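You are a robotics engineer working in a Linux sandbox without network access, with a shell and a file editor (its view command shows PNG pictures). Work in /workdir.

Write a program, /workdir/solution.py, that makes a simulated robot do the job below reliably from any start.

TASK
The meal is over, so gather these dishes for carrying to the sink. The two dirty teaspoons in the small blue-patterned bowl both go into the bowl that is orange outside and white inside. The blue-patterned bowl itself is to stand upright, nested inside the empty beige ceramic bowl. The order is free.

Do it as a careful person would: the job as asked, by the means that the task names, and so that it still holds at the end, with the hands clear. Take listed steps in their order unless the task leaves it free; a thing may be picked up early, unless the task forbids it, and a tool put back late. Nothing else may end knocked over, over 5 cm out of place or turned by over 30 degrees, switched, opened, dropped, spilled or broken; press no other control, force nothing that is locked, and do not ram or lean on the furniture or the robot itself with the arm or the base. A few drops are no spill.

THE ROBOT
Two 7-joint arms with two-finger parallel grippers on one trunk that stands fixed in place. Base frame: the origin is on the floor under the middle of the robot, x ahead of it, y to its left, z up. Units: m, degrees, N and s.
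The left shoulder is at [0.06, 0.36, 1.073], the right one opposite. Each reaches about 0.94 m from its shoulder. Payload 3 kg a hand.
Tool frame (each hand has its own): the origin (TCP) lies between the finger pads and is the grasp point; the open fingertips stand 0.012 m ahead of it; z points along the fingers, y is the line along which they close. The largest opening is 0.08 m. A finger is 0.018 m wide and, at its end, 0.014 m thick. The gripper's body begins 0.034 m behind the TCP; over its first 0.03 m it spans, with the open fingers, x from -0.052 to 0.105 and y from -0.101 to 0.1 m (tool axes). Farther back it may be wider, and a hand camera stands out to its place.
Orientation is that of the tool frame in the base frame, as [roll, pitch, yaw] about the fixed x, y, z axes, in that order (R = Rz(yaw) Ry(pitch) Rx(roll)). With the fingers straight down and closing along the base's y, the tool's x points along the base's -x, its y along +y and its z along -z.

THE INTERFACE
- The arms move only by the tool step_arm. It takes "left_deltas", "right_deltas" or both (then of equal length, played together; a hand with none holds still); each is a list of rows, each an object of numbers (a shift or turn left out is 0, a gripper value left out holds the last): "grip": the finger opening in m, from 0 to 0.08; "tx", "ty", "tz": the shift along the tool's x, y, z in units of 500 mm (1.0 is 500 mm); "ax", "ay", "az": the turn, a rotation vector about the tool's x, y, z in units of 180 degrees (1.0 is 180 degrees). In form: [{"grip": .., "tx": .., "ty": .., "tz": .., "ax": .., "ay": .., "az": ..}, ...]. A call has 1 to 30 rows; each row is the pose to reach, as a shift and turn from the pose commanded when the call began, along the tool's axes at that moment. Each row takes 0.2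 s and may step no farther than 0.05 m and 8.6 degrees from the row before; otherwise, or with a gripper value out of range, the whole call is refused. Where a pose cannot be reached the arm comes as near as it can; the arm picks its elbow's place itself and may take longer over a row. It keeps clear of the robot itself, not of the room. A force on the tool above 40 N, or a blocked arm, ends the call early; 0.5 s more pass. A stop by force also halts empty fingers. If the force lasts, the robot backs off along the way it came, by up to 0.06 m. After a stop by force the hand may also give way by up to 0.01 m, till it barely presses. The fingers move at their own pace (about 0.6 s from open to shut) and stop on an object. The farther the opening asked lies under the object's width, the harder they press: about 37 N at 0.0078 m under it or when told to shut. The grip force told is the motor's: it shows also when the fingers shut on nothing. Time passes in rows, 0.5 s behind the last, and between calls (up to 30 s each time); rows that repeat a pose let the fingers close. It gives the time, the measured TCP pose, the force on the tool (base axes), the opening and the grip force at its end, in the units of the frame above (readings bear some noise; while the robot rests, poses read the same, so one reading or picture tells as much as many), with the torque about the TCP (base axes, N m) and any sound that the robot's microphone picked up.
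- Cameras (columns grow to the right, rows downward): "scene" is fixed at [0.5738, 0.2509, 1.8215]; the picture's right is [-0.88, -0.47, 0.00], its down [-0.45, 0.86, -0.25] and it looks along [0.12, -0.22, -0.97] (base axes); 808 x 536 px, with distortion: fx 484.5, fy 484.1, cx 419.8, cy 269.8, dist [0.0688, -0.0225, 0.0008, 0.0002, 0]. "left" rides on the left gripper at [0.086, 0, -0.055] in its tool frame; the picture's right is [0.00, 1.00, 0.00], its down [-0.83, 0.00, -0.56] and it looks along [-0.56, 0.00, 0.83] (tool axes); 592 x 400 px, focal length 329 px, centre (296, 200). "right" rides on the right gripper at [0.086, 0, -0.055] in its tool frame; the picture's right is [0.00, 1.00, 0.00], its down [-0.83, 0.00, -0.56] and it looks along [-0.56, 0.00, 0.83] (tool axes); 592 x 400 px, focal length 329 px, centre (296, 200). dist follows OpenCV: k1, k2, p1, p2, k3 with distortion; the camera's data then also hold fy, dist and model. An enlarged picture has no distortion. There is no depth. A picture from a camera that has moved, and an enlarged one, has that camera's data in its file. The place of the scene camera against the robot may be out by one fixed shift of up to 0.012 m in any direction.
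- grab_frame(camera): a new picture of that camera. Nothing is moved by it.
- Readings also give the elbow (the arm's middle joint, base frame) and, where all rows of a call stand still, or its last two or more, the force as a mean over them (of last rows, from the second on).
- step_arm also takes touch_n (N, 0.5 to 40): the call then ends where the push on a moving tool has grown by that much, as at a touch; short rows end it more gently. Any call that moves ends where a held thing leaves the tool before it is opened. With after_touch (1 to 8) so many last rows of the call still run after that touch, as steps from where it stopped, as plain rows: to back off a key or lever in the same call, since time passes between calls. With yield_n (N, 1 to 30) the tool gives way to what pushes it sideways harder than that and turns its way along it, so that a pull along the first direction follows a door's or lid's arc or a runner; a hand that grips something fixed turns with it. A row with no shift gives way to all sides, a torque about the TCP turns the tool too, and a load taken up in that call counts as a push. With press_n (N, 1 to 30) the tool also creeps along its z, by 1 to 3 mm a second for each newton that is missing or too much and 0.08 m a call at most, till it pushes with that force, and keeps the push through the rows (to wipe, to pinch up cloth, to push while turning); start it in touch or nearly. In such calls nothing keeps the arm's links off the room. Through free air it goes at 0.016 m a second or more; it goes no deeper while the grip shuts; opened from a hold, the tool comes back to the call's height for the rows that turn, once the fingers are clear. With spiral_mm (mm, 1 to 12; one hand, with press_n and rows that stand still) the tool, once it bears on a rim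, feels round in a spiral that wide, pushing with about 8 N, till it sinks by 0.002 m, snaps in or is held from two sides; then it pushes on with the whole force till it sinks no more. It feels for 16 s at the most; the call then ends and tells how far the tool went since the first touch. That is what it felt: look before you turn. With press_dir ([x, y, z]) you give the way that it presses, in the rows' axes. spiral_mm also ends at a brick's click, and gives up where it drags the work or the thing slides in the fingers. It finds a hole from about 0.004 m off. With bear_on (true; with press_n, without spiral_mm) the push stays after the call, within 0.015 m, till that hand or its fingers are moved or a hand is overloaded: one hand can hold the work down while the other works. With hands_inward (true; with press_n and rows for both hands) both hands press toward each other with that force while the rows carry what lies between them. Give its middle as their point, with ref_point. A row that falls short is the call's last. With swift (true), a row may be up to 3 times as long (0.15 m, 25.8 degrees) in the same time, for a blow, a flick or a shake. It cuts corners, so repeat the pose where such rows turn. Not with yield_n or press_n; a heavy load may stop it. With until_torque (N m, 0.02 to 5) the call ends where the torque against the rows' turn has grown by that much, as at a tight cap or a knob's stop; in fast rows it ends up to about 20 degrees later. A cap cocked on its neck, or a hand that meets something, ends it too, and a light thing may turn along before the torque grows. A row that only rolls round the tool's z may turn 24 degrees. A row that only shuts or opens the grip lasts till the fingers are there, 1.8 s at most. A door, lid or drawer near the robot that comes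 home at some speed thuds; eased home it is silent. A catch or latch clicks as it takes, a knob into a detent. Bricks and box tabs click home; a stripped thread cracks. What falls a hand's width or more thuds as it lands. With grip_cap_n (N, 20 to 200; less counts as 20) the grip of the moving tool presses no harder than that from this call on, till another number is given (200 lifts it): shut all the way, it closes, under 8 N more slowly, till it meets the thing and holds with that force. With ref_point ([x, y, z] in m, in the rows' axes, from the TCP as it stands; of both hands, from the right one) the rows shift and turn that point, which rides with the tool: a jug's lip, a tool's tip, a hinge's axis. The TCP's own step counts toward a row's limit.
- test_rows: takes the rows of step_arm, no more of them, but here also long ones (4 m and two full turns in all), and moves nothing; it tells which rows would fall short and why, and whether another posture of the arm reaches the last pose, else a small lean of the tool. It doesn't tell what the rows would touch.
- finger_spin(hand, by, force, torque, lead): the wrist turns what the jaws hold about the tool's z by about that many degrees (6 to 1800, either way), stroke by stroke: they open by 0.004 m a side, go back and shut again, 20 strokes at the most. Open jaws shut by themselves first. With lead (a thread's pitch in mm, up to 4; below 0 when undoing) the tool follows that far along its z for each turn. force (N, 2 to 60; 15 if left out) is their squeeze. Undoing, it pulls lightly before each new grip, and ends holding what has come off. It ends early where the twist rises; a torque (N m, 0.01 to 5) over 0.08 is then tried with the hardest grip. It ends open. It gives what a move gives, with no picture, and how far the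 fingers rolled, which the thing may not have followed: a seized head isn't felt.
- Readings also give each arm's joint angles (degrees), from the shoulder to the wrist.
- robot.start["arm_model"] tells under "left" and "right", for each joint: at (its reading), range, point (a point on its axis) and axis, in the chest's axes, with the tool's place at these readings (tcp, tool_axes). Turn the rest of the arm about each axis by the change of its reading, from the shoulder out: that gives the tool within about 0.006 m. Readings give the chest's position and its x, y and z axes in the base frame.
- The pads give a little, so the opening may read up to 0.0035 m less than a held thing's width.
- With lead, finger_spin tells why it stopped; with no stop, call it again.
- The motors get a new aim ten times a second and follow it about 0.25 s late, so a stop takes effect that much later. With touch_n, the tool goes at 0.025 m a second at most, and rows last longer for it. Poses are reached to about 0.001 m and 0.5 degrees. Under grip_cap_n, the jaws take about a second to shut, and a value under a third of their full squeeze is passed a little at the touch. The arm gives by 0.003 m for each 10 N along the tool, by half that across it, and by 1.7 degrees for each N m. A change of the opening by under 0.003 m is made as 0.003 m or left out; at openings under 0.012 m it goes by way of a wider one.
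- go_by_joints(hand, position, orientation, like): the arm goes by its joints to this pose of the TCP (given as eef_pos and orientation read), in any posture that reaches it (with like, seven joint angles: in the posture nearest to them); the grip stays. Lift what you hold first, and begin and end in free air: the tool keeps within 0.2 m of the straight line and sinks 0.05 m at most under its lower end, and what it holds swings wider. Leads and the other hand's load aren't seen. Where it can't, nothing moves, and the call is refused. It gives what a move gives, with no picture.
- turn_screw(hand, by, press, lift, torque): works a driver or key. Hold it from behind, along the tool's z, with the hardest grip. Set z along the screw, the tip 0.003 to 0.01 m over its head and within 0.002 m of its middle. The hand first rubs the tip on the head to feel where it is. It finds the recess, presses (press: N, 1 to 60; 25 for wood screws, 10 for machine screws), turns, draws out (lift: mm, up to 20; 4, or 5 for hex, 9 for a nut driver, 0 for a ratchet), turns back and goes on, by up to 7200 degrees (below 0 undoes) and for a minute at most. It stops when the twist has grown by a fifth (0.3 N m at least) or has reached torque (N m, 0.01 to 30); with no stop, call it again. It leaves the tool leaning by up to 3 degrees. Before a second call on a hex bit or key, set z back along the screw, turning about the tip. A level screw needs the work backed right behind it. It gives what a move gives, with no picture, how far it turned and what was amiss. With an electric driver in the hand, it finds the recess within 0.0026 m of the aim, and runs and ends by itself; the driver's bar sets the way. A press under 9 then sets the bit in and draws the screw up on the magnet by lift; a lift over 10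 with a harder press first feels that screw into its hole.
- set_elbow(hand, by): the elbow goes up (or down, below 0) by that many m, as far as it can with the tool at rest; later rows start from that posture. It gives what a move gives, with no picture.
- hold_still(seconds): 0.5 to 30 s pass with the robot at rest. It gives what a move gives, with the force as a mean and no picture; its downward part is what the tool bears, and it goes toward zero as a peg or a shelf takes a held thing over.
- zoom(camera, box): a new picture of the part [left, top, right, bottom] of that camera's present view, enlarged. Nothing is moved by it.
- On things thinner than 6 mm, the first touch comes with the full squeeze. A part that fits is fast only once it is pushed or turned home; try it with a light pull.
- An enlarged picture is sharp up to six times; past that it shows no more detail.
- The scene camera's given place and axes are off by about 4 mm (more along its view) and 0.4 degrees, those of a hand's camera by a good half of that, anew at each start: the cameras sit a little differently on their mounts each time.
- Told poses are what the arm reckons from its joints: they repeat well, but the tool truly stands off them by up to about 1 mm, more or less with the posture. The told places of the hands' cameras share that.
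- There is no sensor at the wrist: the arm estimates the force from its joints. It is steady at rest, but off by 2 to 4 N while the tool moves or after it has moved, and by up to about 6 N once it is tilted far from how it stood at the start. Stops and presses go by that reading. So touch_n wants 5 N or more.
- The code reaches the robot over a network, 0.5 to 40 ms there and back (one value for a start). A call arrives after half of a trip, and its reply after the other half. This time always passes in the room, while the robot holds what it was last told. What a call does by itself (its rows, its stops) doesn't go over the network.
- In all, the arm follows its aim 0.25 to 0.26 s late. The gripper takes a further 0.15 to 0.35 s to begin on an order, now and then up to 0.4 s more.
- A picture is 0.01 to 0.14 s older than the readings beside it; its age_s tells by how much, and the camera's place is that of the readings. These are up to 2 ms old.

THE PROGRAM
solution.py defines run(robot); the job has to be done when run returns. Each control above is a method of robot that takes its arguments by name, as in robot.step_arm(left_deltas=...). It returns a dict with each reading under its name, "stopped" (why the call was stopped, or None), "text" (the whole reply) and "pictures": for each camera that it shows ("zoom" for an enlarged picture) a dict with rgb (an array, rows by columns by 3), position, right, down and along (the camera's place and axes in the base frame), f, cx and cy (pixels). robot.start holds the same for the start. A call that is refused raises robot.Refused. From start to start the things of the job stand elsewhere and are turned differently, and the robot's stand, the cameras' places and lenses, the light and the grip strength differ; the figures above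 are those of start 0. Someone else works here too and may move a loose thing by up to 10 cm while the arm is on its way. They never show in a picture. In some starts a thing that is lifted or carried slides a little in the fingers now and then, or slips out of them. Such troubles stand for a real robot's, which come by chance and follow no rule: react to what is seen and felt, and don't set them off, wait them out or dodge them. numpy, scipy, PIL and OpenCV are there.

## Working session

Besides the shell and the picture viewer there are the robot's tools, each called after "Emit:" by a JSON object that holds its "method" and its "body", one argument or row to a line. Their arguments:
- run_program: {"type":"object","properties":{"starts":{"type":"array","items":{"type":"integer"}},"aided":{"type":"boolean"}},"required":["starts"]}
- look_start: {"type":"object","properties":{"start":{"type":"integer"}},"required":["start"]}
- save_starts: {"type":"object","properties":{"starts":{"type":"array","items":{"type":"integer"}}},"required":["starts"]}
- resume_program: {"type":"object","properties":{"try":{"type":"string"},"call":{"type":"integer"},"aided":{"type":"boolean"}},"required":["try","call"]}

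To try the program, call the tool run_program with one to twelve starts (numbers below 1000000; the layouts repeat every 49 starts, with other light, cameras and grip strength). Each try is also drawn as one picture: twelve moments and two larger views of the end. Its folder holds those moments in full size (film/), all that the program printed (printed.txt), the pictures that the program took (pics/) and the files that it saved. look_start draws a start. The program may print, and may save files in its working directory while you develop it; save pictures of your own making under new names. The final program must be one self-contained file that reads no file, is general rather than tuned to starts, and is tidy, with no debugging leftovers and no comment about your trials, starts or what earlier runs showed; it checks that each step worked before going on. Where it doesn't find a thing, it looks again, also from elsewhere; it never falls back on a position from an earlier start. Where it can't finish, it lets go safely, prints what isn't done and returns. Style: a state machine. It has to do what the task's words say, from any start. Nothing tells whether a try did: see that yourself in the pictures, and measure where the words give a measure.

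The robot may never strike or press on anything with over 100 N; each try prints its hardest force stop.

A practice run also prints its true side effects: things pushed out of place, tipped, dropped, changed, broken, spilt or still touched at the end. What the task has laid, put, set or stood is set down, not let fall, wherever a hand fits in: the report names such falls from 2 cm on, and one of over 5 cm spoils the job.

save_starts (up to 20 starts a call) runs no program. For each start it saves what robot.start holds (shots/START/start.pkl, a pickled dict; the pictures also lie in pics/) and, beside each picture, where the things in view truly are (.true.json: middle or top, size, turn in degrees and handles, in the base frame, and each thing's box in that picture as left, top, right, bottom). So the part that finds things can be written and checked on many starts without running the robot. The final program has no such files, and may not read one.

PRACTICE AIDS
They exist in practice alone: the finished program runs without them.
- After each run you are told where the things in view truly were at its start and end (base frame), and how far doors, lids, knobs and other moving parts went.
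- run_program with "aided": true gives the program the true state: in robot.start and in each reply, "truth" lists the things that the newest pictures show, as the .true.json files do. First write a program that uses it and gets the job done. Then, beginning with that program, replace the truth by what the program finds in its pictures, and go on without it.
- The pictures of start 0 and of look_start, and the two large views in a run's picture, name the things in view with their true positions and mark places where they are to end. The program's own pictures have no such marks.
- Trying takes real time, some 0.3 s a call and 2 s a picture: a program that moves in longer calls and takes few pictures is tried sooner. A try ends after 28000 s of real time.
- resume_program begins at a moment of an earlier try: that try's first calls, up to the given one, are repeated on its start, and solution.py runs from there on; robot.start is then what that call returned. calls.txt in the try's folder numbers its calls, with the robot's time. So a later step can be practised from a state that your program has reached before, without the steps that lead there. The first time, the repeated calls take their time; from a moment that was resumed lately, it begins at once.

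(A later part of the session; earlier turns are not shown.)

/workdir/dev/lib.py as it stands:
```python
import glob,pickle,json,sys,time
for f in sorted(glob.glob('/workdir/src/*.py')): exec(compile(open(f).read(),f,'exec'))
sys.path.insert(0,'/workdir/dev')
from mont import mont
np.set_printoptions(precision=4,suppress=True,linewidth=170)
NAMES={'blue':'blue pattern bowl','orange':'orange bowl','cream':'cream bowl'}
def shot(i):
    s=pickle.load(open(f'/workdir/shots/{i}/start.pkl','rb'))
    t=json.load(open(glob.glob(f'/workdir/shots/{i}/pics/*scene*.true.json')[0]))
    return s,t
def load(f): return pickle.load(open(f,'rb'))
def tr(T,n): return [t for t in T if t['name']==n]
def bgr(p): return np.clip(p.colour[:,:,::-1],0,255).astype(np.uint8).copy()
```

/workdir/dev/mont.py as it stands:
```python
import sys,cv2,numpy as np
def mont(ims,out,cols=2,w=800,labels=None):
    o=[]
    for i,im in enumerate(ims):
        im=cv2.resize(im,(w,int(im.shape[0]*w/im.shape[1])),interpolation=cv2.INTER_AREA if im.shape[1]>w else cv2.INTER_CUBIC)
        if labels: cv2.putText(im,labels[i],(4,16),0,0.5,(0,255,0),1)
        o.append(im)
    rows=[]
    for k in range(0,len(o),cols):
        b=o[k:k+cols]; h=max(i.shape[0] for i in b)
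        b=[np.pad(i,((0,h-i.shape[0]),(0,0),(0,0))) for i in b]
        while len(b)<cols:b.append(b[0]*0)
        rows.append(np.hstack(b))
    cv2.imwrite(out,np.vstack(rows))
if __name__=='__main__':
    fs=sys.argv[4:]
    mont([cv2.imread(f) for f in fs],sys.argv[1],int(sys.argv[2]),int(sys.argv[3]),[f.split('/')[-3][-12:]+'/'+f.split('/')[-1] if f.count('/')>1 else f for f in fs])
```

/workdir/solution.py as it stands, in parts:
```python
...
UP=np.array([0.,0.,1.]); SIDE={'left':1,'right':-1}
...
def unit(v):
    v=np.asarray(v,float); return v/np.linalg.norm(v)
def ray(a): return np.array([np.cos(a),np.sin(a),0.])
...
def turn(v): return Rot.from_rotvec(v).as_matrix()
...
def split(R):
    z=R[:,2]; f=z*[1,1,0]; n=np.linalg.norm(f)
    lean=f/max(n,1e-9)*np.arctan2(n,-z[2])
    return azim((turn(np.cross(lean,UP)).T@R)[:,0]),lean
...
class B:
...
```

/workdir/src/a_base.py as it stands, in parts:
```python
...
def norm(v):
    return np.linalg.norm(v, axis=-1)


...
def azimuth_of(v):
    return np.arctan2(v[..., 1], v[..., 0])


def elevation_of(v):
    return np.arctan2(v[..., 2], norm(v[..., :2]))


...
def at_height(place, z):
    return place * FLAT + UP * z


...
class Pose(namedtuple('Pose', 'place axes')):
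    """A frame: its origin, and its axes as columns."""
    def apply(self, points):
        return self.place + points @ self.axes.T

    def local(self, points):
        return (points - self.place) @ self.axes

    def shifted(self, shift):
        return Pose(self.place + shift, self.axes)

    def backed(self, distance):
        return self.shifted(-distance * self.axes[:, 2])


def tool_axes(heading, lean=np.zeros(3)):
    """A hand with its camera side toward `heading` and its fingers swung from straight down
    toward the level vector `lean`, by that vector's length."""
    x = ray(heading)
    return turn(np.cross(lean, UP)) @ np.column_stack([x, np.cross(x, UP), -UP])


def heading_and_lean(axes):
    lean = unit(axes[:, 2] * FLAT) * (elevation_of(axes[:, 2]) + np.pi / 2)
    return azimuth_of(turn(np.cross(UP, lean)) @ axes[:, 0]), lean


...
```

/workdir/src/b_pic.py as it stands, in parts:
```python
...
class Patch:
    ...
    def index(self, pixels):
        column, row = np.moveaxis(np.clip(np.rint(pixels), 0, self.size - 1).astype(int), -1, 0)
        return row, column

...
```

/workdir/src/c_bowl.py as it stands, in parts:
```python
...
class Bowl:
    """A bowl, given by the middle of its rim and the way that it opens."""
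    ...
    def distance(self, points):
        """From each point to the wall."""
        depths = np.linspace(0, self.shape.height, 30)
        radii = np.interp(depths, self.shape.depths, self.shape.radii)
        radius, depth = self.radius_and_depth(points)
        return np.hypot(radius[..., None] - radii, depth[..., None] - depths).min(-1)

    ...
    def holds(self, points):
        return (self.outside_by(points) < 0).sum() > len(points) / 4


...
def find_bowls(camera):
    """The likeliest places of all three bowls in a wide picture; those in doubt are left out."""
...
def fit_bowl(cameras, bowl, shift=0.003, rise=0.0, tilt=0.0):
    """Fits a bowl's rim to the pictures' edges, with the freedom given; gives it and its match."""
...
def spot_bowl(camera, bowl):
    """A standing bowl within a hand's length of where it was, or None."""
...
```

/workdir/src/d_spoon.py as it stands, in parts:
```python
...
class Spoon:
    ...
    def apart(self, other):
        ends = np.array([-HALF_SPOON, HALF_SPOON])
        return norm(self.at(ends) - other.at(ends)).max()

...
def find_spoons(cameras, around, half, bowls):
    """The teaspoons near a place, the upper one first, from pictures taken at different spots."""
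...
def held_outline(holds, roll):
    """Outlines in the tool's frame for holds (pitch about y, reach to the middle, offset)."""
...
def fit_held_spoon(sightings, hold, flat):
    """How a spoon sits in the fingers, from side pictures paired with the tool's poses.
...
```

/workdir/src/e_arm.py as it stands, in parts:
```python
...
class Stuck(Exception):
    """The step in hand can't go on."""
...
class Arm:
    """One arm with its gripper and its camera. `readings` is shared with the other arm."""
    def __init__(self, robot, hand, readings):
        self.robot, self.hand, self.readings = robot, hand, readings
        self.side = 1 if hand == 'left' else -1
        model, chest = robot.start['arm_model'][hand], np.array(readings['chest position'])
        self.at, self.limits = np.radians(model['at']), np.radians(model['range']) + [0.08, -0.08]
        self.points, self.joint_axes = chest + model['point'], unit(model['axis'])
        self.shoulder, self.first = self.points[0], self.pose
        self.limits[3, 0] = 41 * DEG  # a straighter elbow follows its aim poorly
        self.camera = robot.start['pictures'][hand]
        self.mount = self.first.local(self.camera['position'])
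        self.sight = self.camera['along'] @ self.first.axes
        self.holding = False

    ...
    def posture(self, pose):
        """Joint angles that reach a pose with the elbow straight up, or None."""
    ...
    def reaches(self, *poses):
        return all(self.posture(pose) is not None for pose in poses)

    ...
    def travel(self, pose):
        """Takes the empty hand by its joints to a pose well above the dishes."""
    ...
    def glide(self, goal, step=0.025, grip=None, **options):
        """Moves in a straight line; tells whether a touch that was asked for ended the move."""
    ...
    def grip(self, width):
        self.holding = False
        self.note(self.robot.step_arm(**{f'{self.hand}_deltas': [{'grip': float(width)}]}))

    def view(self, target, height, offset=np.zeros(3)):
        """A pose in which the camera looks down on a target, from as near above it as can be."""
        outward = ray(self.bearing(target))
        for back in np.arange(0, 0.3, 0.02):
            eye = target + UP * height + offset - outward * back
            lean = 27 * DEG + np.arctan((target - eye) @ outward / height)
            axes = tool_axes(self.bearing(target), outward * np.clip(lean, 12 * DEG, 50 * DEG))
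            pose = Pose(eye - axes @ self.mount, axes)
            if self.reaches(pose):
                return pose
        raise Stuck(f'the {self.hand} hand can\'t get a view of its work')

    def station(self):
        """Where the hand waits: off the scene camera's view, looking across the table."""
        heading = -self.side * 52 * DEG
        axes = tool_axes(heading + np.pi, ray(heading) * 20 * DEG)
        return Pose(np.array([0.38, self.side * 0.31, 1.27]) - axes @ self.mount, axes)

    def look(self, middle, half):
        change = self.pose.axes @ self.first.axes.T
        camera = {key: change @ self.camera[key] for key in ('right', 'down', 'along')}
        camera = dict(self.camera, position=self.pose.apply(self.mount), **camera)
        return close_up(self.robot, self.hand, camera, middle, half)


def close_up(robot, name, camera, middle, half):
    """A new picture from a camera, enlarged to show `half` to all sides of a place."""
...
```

```bash
cd /workdir; python3 - <<'EOF'
s=open('src/e_arm.py').read()
a=s.index("    def view(self"); b=s.index("    def station")
s=s[:a]+'''    def views(self, target, height, offsets):
        """Poses that put the camera at these offsets from a place as near over a target as can be."""
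        bearing = self.bearing(target)
        for back, swing in product(np.arange(0, 0.3, 0.02), (self.side * np.pi / 2, 0, np.pi)):
            poses, facing = [], ray(bearing + swing)
            for offset in offsets:
                eye = target + UP * height + turn(UP * bearing) @ offset - ray(bearing) * back
                lean = 29 * DEG + np.arctan((target - eye) @ facing / height)
                axes = tool_axes(bearing + swing, facing * min(lean, 50 * DEG))
                poses.append(Pose(eye - axes @ self.mount, axes))
            if self.reaches(*poses):
                return poses
        raise Stuck(f'the {self.hand} hand gets no view of its work')

'''+s[b:]
s=s.replace("        self.limits[3, 0] = 41 * DEG  # a straighter elbow follows its aim poorly\n","        self.limits[[3, 5], 0] = 41 * DEG, 12 * DEG  # keeps elbow and wrist from straightening\n")
open('src/e_arm.py','w').write(s)
EOF
cat > src/f_plan.py <<'EOF'


# ---------------------------------------------------------------- planning

def box_points(xs, ys, zs):
    return np.stack(np.meshgrid(xs, ys, zs), -1).reshape(-1, 3)


BODY = np.vstack([box_points(np.linspace(-0.035, 0.035, 7), np.linspace(-0.102, 0.102, 19), -0.034),
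                  box_points(np.linspace(-0.052, 0.105, 15), np.linspace(-0.03, 0.03, 6), -0.034)])


def finger_points(opening):
    ys = opening / 2 + np.array([0, 0.007, 0.014])
    return box_points([-0.009, 0, 0.009], np.r_[ys, -ys], np.linspace(-0.03, 0.012, 8))


def clearance(points, bowls, spoons=()):
    """The least distance from any of the points to any of the dishes."""
    distances = [bowl.distance(points).min() for bowl in bowls]
    distances += [norm(points[:, None] - spoon.outline[::2]).min() for spoon in spoons]
    return min(distances, default=1.0)


def crowding(pose, opening, bowls, spoons=(), gripped=()):
    """A cost for how near an open hand comes to things; infinite where it would hit them."""
    body, fingers = pose.apply(BODY), pose.apply(finger_points(opening))
    body_room = min(clearance(body, [*bowls, *gripped], spoons), body[:, 2].min() - TABLE)
    finger_room = clearance(fingers, bowls, spoons)
    if body_room < 0.007 or finger_room < 0.0025:
        return np.inf
    return max(0.015 - body_room, 0) / 0.002 + max(0.008 - finger_room, 0) / 0.001


def cheapest(options, extra_cost):
    """The option of least total cost among (cost, option) pairs, or None; extra costs are slow."""
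    best, least = None, np.inf
    for cost, option in sorted(options, key=lambda pair: pair[0]):
        if cost >= least:
            break
        total = cost + extra_cost(option)
        if total < least:
            best, least = option, total
    return best


Grasp = namedtuple('Grasp', 'pose opening')


def plan_spoon_grasp(arm, spoon, bowls, others):
    """A pinch across the handle's edges that the arm reaches without touching anything else."""
    options = []
    for reach, flip, roll, pitch, opening in product(
            (0.045, 0.054, 0.034, 0.02), (0, 1), np.arange(-32, 33, 4), range(-36, 37, 12), (0.036, 0.024)):
        axes = (turn(spoon.along * roll * DEG) @ turn(ray(spoon.pose[3] + np.pi / 2) * pitch * DEG)
                @ tool_axes(spoon.pose[3] + flip * np.pi))
        pose = Pose(spoon.at(reach) + UP * 0.002, axes)
        raised = max(TABLE + 0.002 - pose.apply(finger_points(opening))[:, 2].min(), 0)
        cost = ((roll / 10) ** 2 + (pitch / 15) ** 2 + abs(reach - 0.045) / 0.004 + 4 * flip
                + (0.036 - opening) / 0.004 + raised / 0.001)
        if raised < 0.011:
            options.append((cost, Grasp(pose.shifted(UP * raised), opening)))

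    def extra_cost(grasp):
        if not arm.reaches(grasp.pose, above(arm, grasp.pose)):
            return np.inf
        return max(crowding(grasp.pose.backed(back), grasp.opening, bowls, others) for back in (0, 0.02))
    return cheapest(options, extra_cost)


def above(arm, pose):
    """The pose lifted clear of the dishes, and drawn in a little."""
    return Pose(at_height(pose.place - ray(arm.bearing(pose.place)) * 0.02, CLEAR), pose.axes)


def plan_laying(arm, outline, bowl, bowls, lying, opening):
    """A pose that puts the head of a held spoon (its outline in the tool's frame) on the bowl's
    floor with the handle rising to the rim, beside any spoon that lies there."""
    tip, end = outline[0], outline[len(outline) // 2]
    held_heading = heading_and_lean(arm.pose.axes)[0]
    options = []
    for swing, lane, rise, roll in product(range(-180, 180, 20), (0.017, -0.017), (38, 31, 45), (0, 15, -15)):
        heading = held_heading + swing * DEG
        handle = tool_axes(heading) @ (end - tip)
        along, level = ray(azimuth_of(handle), rise * DEG), ray(azimuth_of(handle) + np.pi / 2)
        pitch = elevation_of(handle) - rise * DEG
        axes = turn(along * roll * DEG) @ turn(level * pitch) @ tool_axes(heading)
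        place = bowl.rim - unit(along * FLAT) * 0.042 + level * lane - axes @ tip
        place[2] = TABLE + 0.009 - (outline @ axes[2]).min()
        options.append((abs(swing) / 40 + abs(rise - 38) / 4 + abs(roll) / 5, Pose(place, axes)))

    def extra_cost(pose):
        if not arm.reaches(pose, over(pose)):
            return np.inf
        room = min([gap(pose.apply(outline)[:, None], spoon.outline).min() for spoon in lying], default=1)
        return crowding(pose, opening, bowls, lying) + max(0.004 - room, 0) / 0.001
    return cheapest(options, extra_cost)


def over(pose, height=CLEAR):
    return Pose(at_height(pose.place, height), pose.axes)


def plan_bowl_grasp(arm, bowl, others, spoons):
    """A pinch on the rim, along the wall, that the arm reaches without touching anything else."""
    upright = turn(unit(np.cross(UP, bowl.opening)) * bowl.tilt)
    options = []
    for swing, lean, opening in product(range(-180, 180, 15), (16, 20, 24, 28, 32, 10), (0.035, 0.02, 0.012)):
        inward = arm.bearing(bowl.rim) + swing * DEG
        axes = upright @ tool_axes(inward + arm.side * np.pi / 2, ray(inward) * lean * DEG)
        place = bowl.rim - upright @ (ray(inward) * 0.056 + UP * 0.010)
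        cost = (swing / 30) ** 2 + ((lean - 16) / 5) ** 2 + (0.035 - opening) / 0.003
        options.append((cost - (place[2] - bowl.rim[2]) / 0.004, Grasp(Pose(place, axes), opening)))

    def extra_cost(grasp):
        if not arm.reaches(grasp.pose, above(arm, grasp.pose)):
            return np.inf
        return crowding(grasp.pose, grasp.opening, others, spoons, [bowl])
    return cheapest(options, extra_cost)


def plan_setting(arm, held, rim, others, leeway):
    """A pose that stands a held bowl upright with its rim's middle at a place, or `leeway` off
    it, away from the fingers."""
    now = arm.pose
    upright = turn(unit(np.cross(held.opening, UP)) * held.tilt) @ now.axes
    middle = now.local(held.rim)
    options = []
    for swing in range(-180, 180, 10):
        axes = turn(UP * swing * DEG) @ upright
        inward = unit(axes @ middle * FLAT)
        awry = np.arccos(inward @ ray(arm.bearing(rim)) * 0.999)
        options.append((awry / 0.5 + abs(swing) / 90, Pose(rim + inward * leeway - axes @ middle, axes)))

    def extra_cost(pose):
        if not arm.reaches(pose, pose.shifted(UP * 0.07)):
            return np.inf
        return crowding(pose, 0.013, others)
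    return cheapest(options, extra_cost)
EOF
cat > src/g_job.py <<'EOF'


# ---------------------------------------------------------------- the job

class State(Enum):
    SURVEY = auto()
    FIND_SPOON = auto()
    GRIP_SPOON = auto()
    LAY_SPOON = auto()
    COUNT_SPOONS = auto()
    SEARCH_TABLE = auto()
    GRIP_BOWL = auto()
    SET_BOWL = auto()
    CHECK_NEST = auto()
    FINAL_CHECK = auto()
    RECOVER = auto()
    FINISH = auto()
    END = auto()


MOST_VISITS = 12
TRIANGLE = ray(np.radians([0, 120, 240])) * 0.06  # camera places for seeing in depth
NESTED_RIM = TABLE + 0.060


class Job:
    """The state machine: each state has a method of its name that gives the next state."""

    def __init__(self, robot):
        self.robot, readings = robot, dict(robot.start)
        self.left, self.right = Arm(robot, 'left', readings), Arm(robot, 'right', readings)
        self.arm, self.watcher = self.right, self.left
        self.visits = Counter()
        self.bowls = {}
        self.bias = {}  # by camera and bowl: where that camera sees it, less where it is
        self.laid, self.loose = [], []  # the spoons seen in the orange bowl, and those seen elsewhere
        self.spoon_step_over = self.nested = self.drawing_near = False
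        self.last_held = None  # where a spoon was last known to be in the fingers

    def run(self):
        state = State.SURVEY
        while state is not State.END:
            self.visits[state] += 1
            if self.visits[state] > MOST_VISITS:
                state = State.FINISH
            try:
                state = getattr(self, state.name.lower())()
            except Slipped:
                print('Something slipped out of the fingers; looking for it.')
                self.last_held = self.arm.pose.place
                state = State.RECOVER
            except (Stuck, self.robot.Refused) as trouble:
                print(f'Trouble in {state.name}: {trouble}')
                state = State.RECOVER

    # -- looking

    def work_with(self, arm):
        self.arm, self.watcher = arm, self.left if arm is self.right else self.right
        self.watcher.travel(self.watcher.station())

    def others(self, name):
        return [bowl for bowl in self.bowls.values() if bowl.name != name]

    def picture(self, source, middle, half):
        if source == 'scene':
            return close_up(self.robot, source, self.robot.start['pictures'][source], middle, half)
        return getattr(self, source).look(middle, half)

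    def locate(self, name):
        """Looks down on a standing bowl with the working hand, and has the watcher note it too."""
        for _ in range(3):
            bowl = self.bowls[name]
            self.arm.travel(self.arm.views(bowl.rim, 0.28, np.zeros((1, 3)))[0])
            seen = spot_bowl(self.arm.look(bowl.rim, 0.3), bowl)
            if seen is None:
                self.survey()
                continue
            self.bowls[name] = seen
            watched = spot_bowl(self.watcher.look(seen.rim, 0.2), seen)
            if watched and gap(watched.rim, seen.rim) < 0.02:
                self.bias[self.watcher.hand, name] = watched.rim - seen.rim
            if gap(seen.rim, bowl.rim) < 0.05:
                return seen
        raise Stuck(f'the {name} bowl is not found')

    def has_moved(self, name):
        """Whether a bowl has left its place; follows it there. The hands stay where they are."""
        bowl = self.bowls[name]
        for source in (self.watcher.hand, self.arm.hand, 'scene'):
            seen = spot_bowl(self.picture(source, bowl.rim, 0.2), bowl)
            if seen:
                seen = seen.shifted(-self.bias.get((source, name), 0))
                moved = gap(seen.rim, bowl.rim) > (0.008 if (source, name) in self.bias else 0.025)
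                if moved:
                    self.bowls[name] = seen
                return moved
        raise Stuck(f'the {name} bowl is out of sight')

    def look_round(self, target, half):
        """Pictures of a place from three spots above it."""
        cameras = []
        for pose in self.arm.views(target, 0.28, TRIANGLE):
            self.arm.travel(pose)
            cameras.append(self.arm.look(target, half + 0.02))
        return cameras

    def spoons_near(self, place, half):
        target = at_height(place, TABLE + 0.035)
        return find_spoons(self.look_round(target, half), target, half, self.bowls.values())

    def see_held_spoon(self):
        pose = self.arm.pose
        return self.watcher.look(pose.place - UP * 0.03, 0.14), pose

    # -- states

    def survey(self):
        """Finds the three bowls from above the table, or else from the hands' stations."""
        for arm in (self.arm, self.watcher):
            arm.travel(arm.station())
        found = {}
        for source in ('scene', 'left', 'right'):
            if len(found) < len(SHAPES):
                seen = find_bowls(self.robot.grab_frame(camera=source)['pictures'][source])
                found = {**seen, **found}
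        self.bowls.update(found)
        if len(self.bowls) < len(SHAPES):
            return State.SURVEY
        return State.CHECK_NEST if self.spoon_step_over else State.FIND_SPOON

    def find_spoon(self):
        self.work_with(self.right)
        self.locate('orange')
        blue = self.locate('blue')
        self.loose = [spoon for spoon in self.spoons_near(blue.rim, 0.125)
                      if not self.bowls['orange'].holds(spoon.outline)]
        return State.GRIP_SPOON if self.loose else State.COUNT_SPOONS

    def grip_spoon(self):
        arm, spoon = self.arm, self.loose[0]
        grasp = plan_spoon_grasp(arm, spoon, self.bowls.values(), self.loose[1:])
        if grasp is None:
            raise Stuck('the spoon is out of reach')
        arm.travel(above(arm, grasp.pose))
        arm.glide(grasp.pose.backed(0.05), grip=grasp.opening)
        for pose in (grasp.pose.backed(0.025), grasp.pose, None):
            if self.has_moved('blue') or pose and arm.glide(pose, 0.005, touch_n=9):
                arm.glide(grasp.pose.backed(0.06))
                return State.FIND_SPOON
        arm.grip(0)
        if not 0.001 < arm.width < 0.016:
            arm.grip(grasp.opening)
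            arm.glide(grasp.pose.backed(0.06))
            return State.FIND_SPOON
        along = spoon.along @ arm.pose.axes
        self.hold = np.array([np.arctan2(-along[2], along[0]), (arm.pose.place - spoon.middle) @ spoon.along, 0])
        arm.holding = True
        arm.glide(arm.pose.shifted(UP * 0.05), 0.012)
        arm.glide(above(arm, grasp.pose))
        return State.LAY_SPOON

    def lay_spoon(self):
        """Shows the spoon to the watcher over the orange bowl, then lowers it in and lets go."""
        arm, bowl = self.arm, self.bowls['orange']
        handle = azimuth_of(bowl.rim - self.watcher.pose.place) - np.pi / 2
        heading = handle + np.pi * (np.cos(self.hold[0]) < 0)
        hover = Pose(at_height(bowl.rim + ray(handle) * 0.05, CLEAR), tool_axes(heading))
        arm.rise()
        arm.glide(hover)
        if self.has_moved('orange'):
            return State.LAY_SPOON
        sightings = [self.see_held_spoon()]
        arm.glide(hover.shifted(-UP * 0.03))
        sightings.append(self.see_held_spoon())
        hold, roll, match = fit_held_spoon(sightings, self.hold, arm.width < 0.006)
        if match > 0.3:
            self.hold = hold
        opening = arm.width + 0.009
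        goal = plan_laying(arm, held_outline(self.hold, roll), bowl, self.bowls.values(), self.laid, opening)
        if goal is None:
            raise Stuck('the orange bowl is out of reach')
        arm.glide(over(goal))
        arm.glide(goal.shifted(UP * 0.04), 0.015)
        if self.has_moved('orange'):
            return State.LAY_SPOON
        arm.glide(goal, 0.005, touch_n=6)
        if self.has_moved('orange'):
            return State.LAY_SPOON
        arm.grip(opening)
        self.last_held = arm.pose.place
        arm.glide(arm.pose.shifted(UP * 0.05), 0.01)
        return State.COUNT_SPOONS

    def count_spoons(self):
        self.work_with(self.right)
        bowl = self.locate('orange')
        self.laid = [spoon for spoon in self.spoons_near(bowl.rim, 0.1) if bowl.holds(spoon.outline)]
        if len(self.laid) == 2:
            self.spoon_step_over = True
            return State.GRIP_BOWL
        return State.FIND_SPOON if self.loose else State.SEARCH_TABLE

    def search_table(self):
        self.spoon_step_over = True
        return State.GRIP_BOWL

    def grip_bowl(self):
        self.work_with(self.left)
        self.locate('cream')
        arm, bowl = self.arm, self.locate('blue')
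        grasp = plan_bowl_grasp(arm, bowl, self.others('blue'), [])
        if grasp is None:
            raise Stuck('the blue bowl is out of reach')
        arm.travel(above(arm, grasp.pose))
        arm.glide(grasp.pose.backed(0.07), grip=grasp.opening)
        for pose in (grasp.pose.backed(0.035), grasp.pose, None):
            if self.has_moved('blue') or pose and arm.glide(pose, 0.005, touch_n=9):
                arm.glide(grasp.pose.backed(0.07))
                return State.GRIP_BOWL
        arm.grip(0)
        if not 0.001 < arm.width < 0.009:
            arm.grip(grasp.opening)
            arm.glide(grasp.pose.backed(0.07))
            return State.GRIP_BOWL
        arm.holding = True
        arm.glide(arm.pose.shifted(UP * 0.07), 0.012)
        return State.SET_BOWL

    def see_held_bowl(self):
        """How the blue bowl hangs in the fingers."""
        pose = self.arm.pose
        side = self.arm.side
        expected = Bowl('blue', pose.apply(np.array([0, side * 0.0565, 0.006])),
                        pose.axes @ unit([0, side * 0.29, -0.96]))
        cameras = [arm.look(expected.rim, 0.11) for arm in (self.arm, self.watcher)]
        bowl, match = fit_bowl(cameras[:1], expected, 0.004, 0.004, 0.1)
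        HELD[:]=[match,expected]
        return bowl if match > 0.3 else expected

    def set_bowl(self):
        arm, cream = self.arm, self.bowls['cream']
        height = arm.pose.place[2]
        for _ in range(2):
            goal = plan_setting(arm, self.see_held_bowl(), at_height(cream.rim, NESTED_RIM),
                                [self.bowls['orange']], 0.005)
            if goal is None:
                raise Stuck('the beige bowl is out of reach')
            arm.glide(over(goal, max(height, goal.place[2] + 0.062)), 0.02)
            if self.has_moved('cream'):
                return State.SET_BOWL
        arm.glide(goal.shifted(UP * 0.02), 0.012)
        if self.has_moved('cream'):
            arm.glide(over(arm.pose, height))
            return State.SET_BOWL
        arm.glide(goal.shifted(-UP * 0.005), 0.004, touch_n=6)
        inward = unit((cream.rim - arm.pose.place) * FLAT)
        arm.holding = False
        arm.glide(arm.pose.shifted(inward * 0.002), grip=0.013)
        arm.grip(0.013)
        arm.glide(arm.pose.backed(0.07), 0.012)
        self.bowls['blue'] = Bowl('blue', at_height(cream.rim, NESTED_RIM))
        return State.CHECK_NEST

    def check_nest(self):
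        self.work_with(self.left)
        cameras = self.look_round(self.bowls['cream'].rim, 0.11)
        cream, a = fit_bowl(cameras, self.bowls['cream'], 0.004, 0.002)
        blue, b = fit_bowl(cameras, Bowl('blue', at_height(cream.rim, NESTED_RIM)), 0.007, 0.003, 0.08)
        self.nested = b > 0.4 and gap(blue.rim, cream.rim) < 0.015 and blue.tilt < 12 * DEG
        HELD[:]=[a,b,blue.rim-cream.rim,blue.tilt/DEG]
        return State.FINAL_CHECK if self.nested else State.GRIP_BOWL

    def final_check(self):
        return State.FINISH

    def recover(self):
        self.arm.grip(0.04)
        self.arm.rise()
        return State.GRIP_BOWL if self.spoon_step_over else State.FIND_SPOON

    def finish(self):
        for arm in (self.arm, self.watcher):
            arm.travel(arm.station())
        print(f'Spoons in the orange bowl: {len(self.laid)}; nested: {self.nested}')
        return State.END
HELD=[]

def run(robot):
    Job(robot).run()
EOF
cat > dev/harness.py <<'EOF'


# ======== development harness (not part of the final program)
import pickle as _pk, sys as _sys, time as _tm
np.set_printoptions(precision=4, suppress=True, linewidth=200)
_run = run
class _Spy:
    def __init__(s, robot):
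        s.r = robot; s.start = robot.start; s.Refused = robot.Refused; s.n = 0; s.last = dict(robot.start); s.T = {}; s.sp = []; s.calls=0
    def __getattr__(s, name):
        def f(**kw):
            s.calls+=1
            try: r = getattr(s.r, name)(**kw)
            except s.r.Refused as e:
                _log('   REFUSED', name, str(e)[:300]); raise
            st = _sys._getframe(1); names = []
            while st: names.append(st.f_code.co_name); st = st.f_back
            names = [n for n in names if n in _WHERE]
            if name in ('grab_frame', 'zoom'):
                s.n += 1; c = r['pictures']['zoom' if name == 'zoom' else kw['camera']]
                if 'truth' in r:
                    for t in r['truth']:
                        if t['name'] in ('blue pattern bowl', 'orange bowl', 'cream bowl'):
                            k = t['name'].split()[0]
                            if k in s.T and norm(np.array(t['centre']) - s.T[k]) > 0.003: _log('   TRUE-MOVE', k, t['centre'], t['tilt'])
                            s.T[k] = np.array(t['centre'])
                    s.sp = [Spoon(np.r_[t['centre'], np.radians([t['yaw'], t['tilt']]), 0]) for t in r['truth'] if t['name'] == 'dirty teaspoon']
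                c = dict(c); rgb = c.pop('rgb'); c['png'] = cv2.imencode('.png', rgb)[1]
                _pk.dump(dict(cam=c, truth=r.get('truth'), r={k: v for k, v in s.last.items() if k not in ('pictures', 'truth', 'arm_model')}),
                         open(f'{s.n:03d}_{kw["camera"]}_{"-".join(names[::-1])}.pkl', 'wb'))
            else:
                s.last.update(r)
                h = kw.get('hand') or ('left' if 'left_deltas' in kw else 'right')
                snd = [l for l in r['text'].split('\n') if 'heard' in l]
                _log(f'  c{s.calls} {name[:4]} {h} t{r["t"]:.1f}', r[h + '_eef_pos'], np.round(r[h + '_joint angles']).astype(int).tolist(), 'F', r[h + '_ft_force'], 'w', r[h + '_gripper_width'], r['stopped'] or '', snd or '')
            return r
        return f
_WHERE = {x.name.lower() for x in State} | {'locate', 'has_moved', 'look_round', 'see_held_spoon', 'see_held_bowl'}
def _log(*a): print(*a, file=_F)
def _wrap(name, show):
    g = globals(); f = g[name]
    def w(*a, **k):
        t0 = _tm.time(); r = f(*a, **k); _log(f'    [{_S.n}] {name} {_tm.time()-t0:.1f}s', show(r, *a)); return r
    g[name] = w
def _berr(b): return f'{b.rim} err {gap(b.rim, _S.T[b.name])*1000:.0f}' if b.name in _S.T else str(b.rim)
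def _serr(s):
    if not _S.sp: return ''
    t = min(_S.sp, key=s.apart); return f'err {((s.at(0.045)-t.at(0.045))*1000).round()} {s.apart(t)*1000:.0f}'
def _pose(p): h, l = heading_and_lean(p.axes); return f'{p.place} hd {h/DEG:.0f} lean {(l/DEG).round()}'
_wrap('spot_bowl', lambda r, c, b: f'{b.name} {np.round(SPOT,2)} ' + (_berr(r) if r else 'NONE'))
_wrap('find_bowls', lambda r, c: {k: _berr(b) for k, b in r.items()})
_wrap('find_spoons', lambda r, *a: f'N={len(r)} ' + ' | '.join(f'{np.round(s.parts,2)} {s.middle} {(s.pose[3:]/DEG).round()} {_serr(s)}' for s in r) + ' REST ' + ' '.join(f'{np.round(s.parts,2)} {_serr(s)}' for s in REST))
def _herr(r, s):
    if not _S.sp: return ''
    o = s[-1][1].apply(held_outline(r[0], r[1])); m = (o[0] + o[44]) / 2
    return 'miderr', ((m - min((t.middle for t in _S.sp), key=lambda c: norm(c - m))) * 1000).round()
_wrap('fit_held_spoon', lambda r, s, h, fl: (f'{r[2]:.2f} pitch {r[0][0]/DEG:.0f} (exp {h[0]/DEG:.0f}) {r[0][1:]} roll {r[1]/DEG:.0f}', _herr(r, s)))
for _n in ('plan_spoon_grasp', 'plan_bowl_grasp'): _wrap(_n, lambda r, *a: r and f'{_pose(r.pose)} open {r.opening}')
for _n in ('plan_laying', 'plan_setting'): _wrap(_n, lambda r, *a: r and _pose(r))
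def _state(n):
    f = getattr(Job, n)
    def w(self):
        _log('STATE', n.upper()); r = f(self)
        if n == 'check_nest': _log('    nest', HELD)
        return r
    setattr(Job, n, w)
for _x in State:
    if _x.name != 'END': _state(_x.name.lower())
_shb = Job.see_held_bowl
def _w(self, *a):
    b = _shb(self, *a); mid = b.rim - b.opening * 0.0265
    _log(f'    [{_S.n}] held bowl {HELD[0]:.2f} tilt {b.tilt/DEG:.1f} vs expected {((b.rim-HELD[1].rim)*1000).round()} {np.arccos(min(1,b.opening@HELD[1].opening))/DEG:.1f}deg', 'err', ((mid - _S.T.get('blue', mid)) * 1000).round()); return b
Job.see_held_bowl = _w
def run(robot):
    global _F, _S
    _F = open('log.txt', 'w', buffering=1); _S = _Spy(robot); t0 = _tm.time()
    import builtins
    globals()['print'] = lambda *a, **k: (builtins.print(*a, file=_F), None if k.get('file') else builtins.print(*a))
    _run(_S)
    print('real', round(_tm.time() - t0), 'robot', _S.last['t'], 'pics', _S.n)
EOF
cat > dev/build.sh <<'EOF'
cd /workdir; cat src/*.py > solution.py; [ "$1" = clean ] || cat dev/harness.py >> solution.py; python3 -m py_compile solution.py
EOF
cat >> dev/lib.py <<'EOF'
def load(f):
    d=pickle.load(open(f,'rb'))
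    if 'png' in d['cam']: d['cam']['rgb']=cv2.imdecode(d['cam'].pop('png'),1)
    return d
EOF
cat > dev/show.py <<'EOF'
exec(open('/workdir/dev/lib.py').read())
d=sys.argv[1]; sel=sys.argv[4:]
fs=[f for f in sorted(glob.glob(d+'/*.pkl')) if not sel or any((s.isdigit() and int(f.split('/')[-1][:3])==int(s)) or (not s.isdigit() and s in f) for s in sel)]
mont([load(f)['cam']['rgb'][:,:,::-1].copy() for f in fs],'dev/v.png',int(sys.argv[2]),int(sys.argv[3]),[f.split('/')[-2][-7:]+'/'+f.split('/')[-1][:-4] for f in fs])
EOF
sh dev/build.sh; python3 - <<'EOF'
exec(open('/workdir/dev/lib.py').read())
class R: pass
r=R(); r.start=shot(0)[0]; rd=dict(r.start); a=Arm(r,'right',rd)
for T in ([0.58,-0.46,0.79],[0.58,-0.15,.79],[0.75,-0.01,0.79],[0.8,-0.01,0.79],[0.85,-0.01,0.79],[0.95,0.08,0.79],[0.5,-0.3,.79]):
    ps=a.views(np.array(T),0.28,TRIANGLE); print(T,np.mean([p.apply(a.mount) for p in ps],0),[np.degrees(a.posture(p)).round().astype(int).tolist() for p in ps])
for i in range(30):
    s,t=shot(i); B=find_bowls(s['pictures']['scene'])
    print(i,[round(gap(b.rim,np.array(tr(t['things'],NAMES[k])[0]['centre']))*1000) for k,b in B.items()],end='; ')
EOF
```

```text
[0.58, -0.46, 0.79] [ 0.58 -0.46  1.07] [[1, 17, 0, 111, -32, 63, -60], [10, 9, 0, 124, -40, 69, -47], [-4, -1, 0, 132, -23, 53, -69]]
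[0.58, -0.15, 0.79] [ 0.58 -0.15  1.07] [[34, 22, 0, 104, -32, 65, -62], [42, 13, 0, 118, -40, 70, -49], [28, 4, 0, 126, -23, 54, -69]]
[0.75, -0.01, 0.79] [ 0.6965 -0.0371  1.07  ] [[37, 56, 0, 48, -29, 83, -74], [43, 37, 0, 81, -39, 78, -59], [32, 29, 0, 90, -21, 64, -75]]
[0.8, -0.01, 0.79] [ 0.7096 -0.0528  1.07  ] [[36, 58, 0, 43, -29, 85, -75], [42, 38, 0, 80, -39, 78, -60], [31, 30, 0, 89, -20, 65, -75]]
[0.85, -0.01, 0.79] [ 0.7037 -0.0748  1.07  ] [[34, 52, 0, 54, -29, 81, -73], [41, 36, 0, 84, -39, 77, -58], [29, 27, 0, 93, -21, 63, -75]]
[0.95, 0.08, 0.79] [ 0.699  -0.0441  1.07  ] [[37, 55, 0, 48, -29, 83, -74], [43, 37, 0, 82, -39, 78, -59], [32, 29, 0, 90, -21, 64, -75]]
[0.5, -0.3, 0.79] [ 0.5  -0.3   1.07] [[22, 4, 0, 128, -33, 60, -56], [33, -3, 0, 139, -38, 68, -43], [15, -15, 0, 148, -24, 52, -67]]
0 [7, 7, 8]; 1 [3, 1, 3]; 2 [16, 13, 17]; 3 [4, 4, 3]; 4 [12, 12, 9]; 5 [14, 11, 15]; 6 [7, 9, 7]; 7 [7, 9, 6]; 8 [4, 5, 2]; 9 [8, 7, 7]; 10 [4, 2, 7]; 11 [8, 9, 7]; 12 [8, 10, 6]; 13 [4, 4, 6]; 14 [4, 1, 5]; 15 [6, 2]; 16 [11, 9, 10]; 17 [6, 5, 5]; 18 [3, 2, 2]; 19 [2, 4, 1]; 20 [12, 10, 11]; 21 [18, 14]; 22 [14, 15, 18]; 23 [0, 1, 2]; 24 [10, 10, 6]; 25 [4, 3, 4]; 26 [4, 2, 2]; 27 [4, 4, 4]; 28 [13, 13]; 29 [4, 6, 6]; 
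```

```bash
cd /workdir; python3 - <<'EOF'
s=open('src/e_arm.py').read()
s=s.replace('''                lean = 29 * DEG + np.arctan((target - eye) @ facing / height)
''','''                lean = 28 * DEG + 0.6 * np.arctan((target - eye) @ facing / height)
''').replace("41 * DEG, 12 * DEG","41 * DEG, 8 * DEG").replace("facing * min(lean, 50 * DEG)","facing * lean")
open('src/e_arm.py','w').write(s)
s=open('src/g_job.py').read()
s=s.replace("TRIANGLE = ray(np.radians([0, 120, 240])) * 0.06","TRIANGLE = np.array([(-0.035, 0.06, 0), (0.045, 0, 0), (-0.035, -0.06, 0)])")
open('src/g_job.py','w').write(s)
EOF
sh dev/build.sh; python3 - <<'EOF'
exec(open('/workdir/dev/lib.py').read())
class R: pass
r=R(); r.start=shot(0)[0]; rd=dict(r.start); a=Arm(r,'right',rd)
for T in ([0.58,-0.46,0.79],[0.7,-0.15,.79],[0.75,-0.11,0.79],[0.75,-0.01,0.79],[0.8,-0.01,0.79],[0.85,-0.01,0.79],[0.95,0.08,0.79],[0.5,-0.3,.79]):
    ps=a.views(np.array(T),0.28,TRIANGLE); print(T,np.mean([p.apply(a.mount) for p in ps],0),[np.degrees(a.posture(p)).round().astype(int).tolist() for p in ps])
EOF
```

```text
[0.58, -0.46, 0.79] [ 0.5718 -0.4584  1.07  ] [[11, 7, 0, 125, -36, 67, -48], [1, 14, 0, 114, -31, 62, -60], [-5, -1, 0, 134, -26, 53, -67]]
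[0.7, -0.15, 0.79] [ 0.6921 -0.1526  1.07  ] [[36, 29, 0, 94, -35, 73, -57], [29, 39, 0, 76, -29, 73, -69], [23, 21, 0, 103, -24, 60, -72]]
[0.75, -0.11, 0.79] [ 0.7422 -0.1128  1.07  ] [[36, 40, 0, 76, -35, 78, -62], [30, 58, 0, 43, -28, 85, -75], [25, 32, 0, 86, -23, 66, -75]]
[0.75, -0.01, 0.79] [ 0.7426 -0.0138  1.07  ] [[31, 22, 0, 116, -12, 10, -165], [27, 32, 0, 93, 0, 32, -180], [23, 22, 0, 116, 12, 10, -196]]
[0.8, -0.01, 0.79] [ 0.7925 -0.0136  1.07  ] [[30, 29, 0, 105, -9, 14, -168], [25, 41, 0, 78, 0, 38, -180], [21, 29, 0, 105, 9, 14, -192]]
[0.85, -0.01, 0.79] [ 0.8424 -0.0134  1.07  ] [[28, 36, 0, 93, -7, 19, -170], [24, 53, 0, 58, 0, 47, -180], [20, 36, 0, 93, 7, 19, -190]]
[0.95, 0.08, 0.79] [ 0.7095 -0.0389  1.07  ] [[43, 40, 0, 76, -35, 78, -62], [37, 58, 0, 44, -28, 84, -75], [31, 32, 0, 86, -23, 66, -75]]
[0.5, -0.3, 0.79] [ 0.4917 -0.3011  1.07  ] [[33, -5, 0, 140, -35, 66, -44], [22, 1, 0, 131, -32, 59, -56], [15, -15, 0, 149, -26, 52, -66]]
```

Emit:
{"method": "run_program", "body": {
  "starts": [0,2],
  "aided": true
}}

```text
start 0: the program ran to its end; ended at 157 s after 129 calls; force stops 0; side effects: none; picture: runs/008_start0/film.png
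truly, at the start (base frame, m): dirty teaspoon middle [0.816, -0.042, 0.79], turned -64.0 degrees; orange bowl middle [0.654, -0.293, 0.788], turned 95.0 degrees; dirty teaspoon middle [0.785, -0.041, 0.79], turned -104.0 degrees; blue pattern bowl middle [0.8, -0.01, 0.776], turned -90.0 degrees; cream bowl middle [0.72, 0.338, 0.776], turned -45.0 degrees
truly, at the end (base frame, m): dirty teaspoon middle [0.63, -0.285, 0.792], turned -156.0 degrees; orange bowl middle [0.654, -0.293, 0.788], turned 95.0 degrees; dirty teaspoon middle [0.645, -0.315, 0.792], turned -160.0 degrees; blue pattern bowl middle [0.718, 0.345, 0.783], turned -57.0 degrees; cream bowl middle [0.72, 0.338, 0.776], turned -45.0 degrees
Spoons in the orange bowl: 2; nested: True
real 171 robot 156.9 pics 58

start 2: the program ran to its end; ended at 175 s after 141 calls; force stops 0; side effects: none; picture: runs/008_start2/film.png
truly, at the start (base frame, m): dirty teaspoon middle [0.866, -0.042, 0.79], turned -64.0 degrees; orange bowl middle [0.771, -0.305, 0.788], turned 11.0 degrees; dirty teaspoon middle [0.835, -0.041, 0.79], turned -104.0 degrees; blue pattern bowl middle [0.85, -0.01, 0.776], turned -90.0 degrees; cream bowl middle [0.7, 0.255, 0.776], turned 88.0 degrees; rice crumb middle [0.9, -0.198, 0.753], turned 50.0 degrees
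truly, at the end (base frame, m): dirty teaspoon middle [0.756, -0.305, 0.786], turned -134.0 degrees; orange bowl middle [0.771, -0.305, 0.788], turned 11.0 degrees; dirty teaspoon middle [0.768, -0.328, 0.792], turned -150.0 degrees; blue pattern bowl middle [0.7, 0.263, 0.783], turned -74.0 degrees; cream bowl middle [0.696, 0.255, 0.776], turned 89.0 degrees
Spoons in the orange bowl: 2; nested: True
real 195 robot 174.9 pics 64
```

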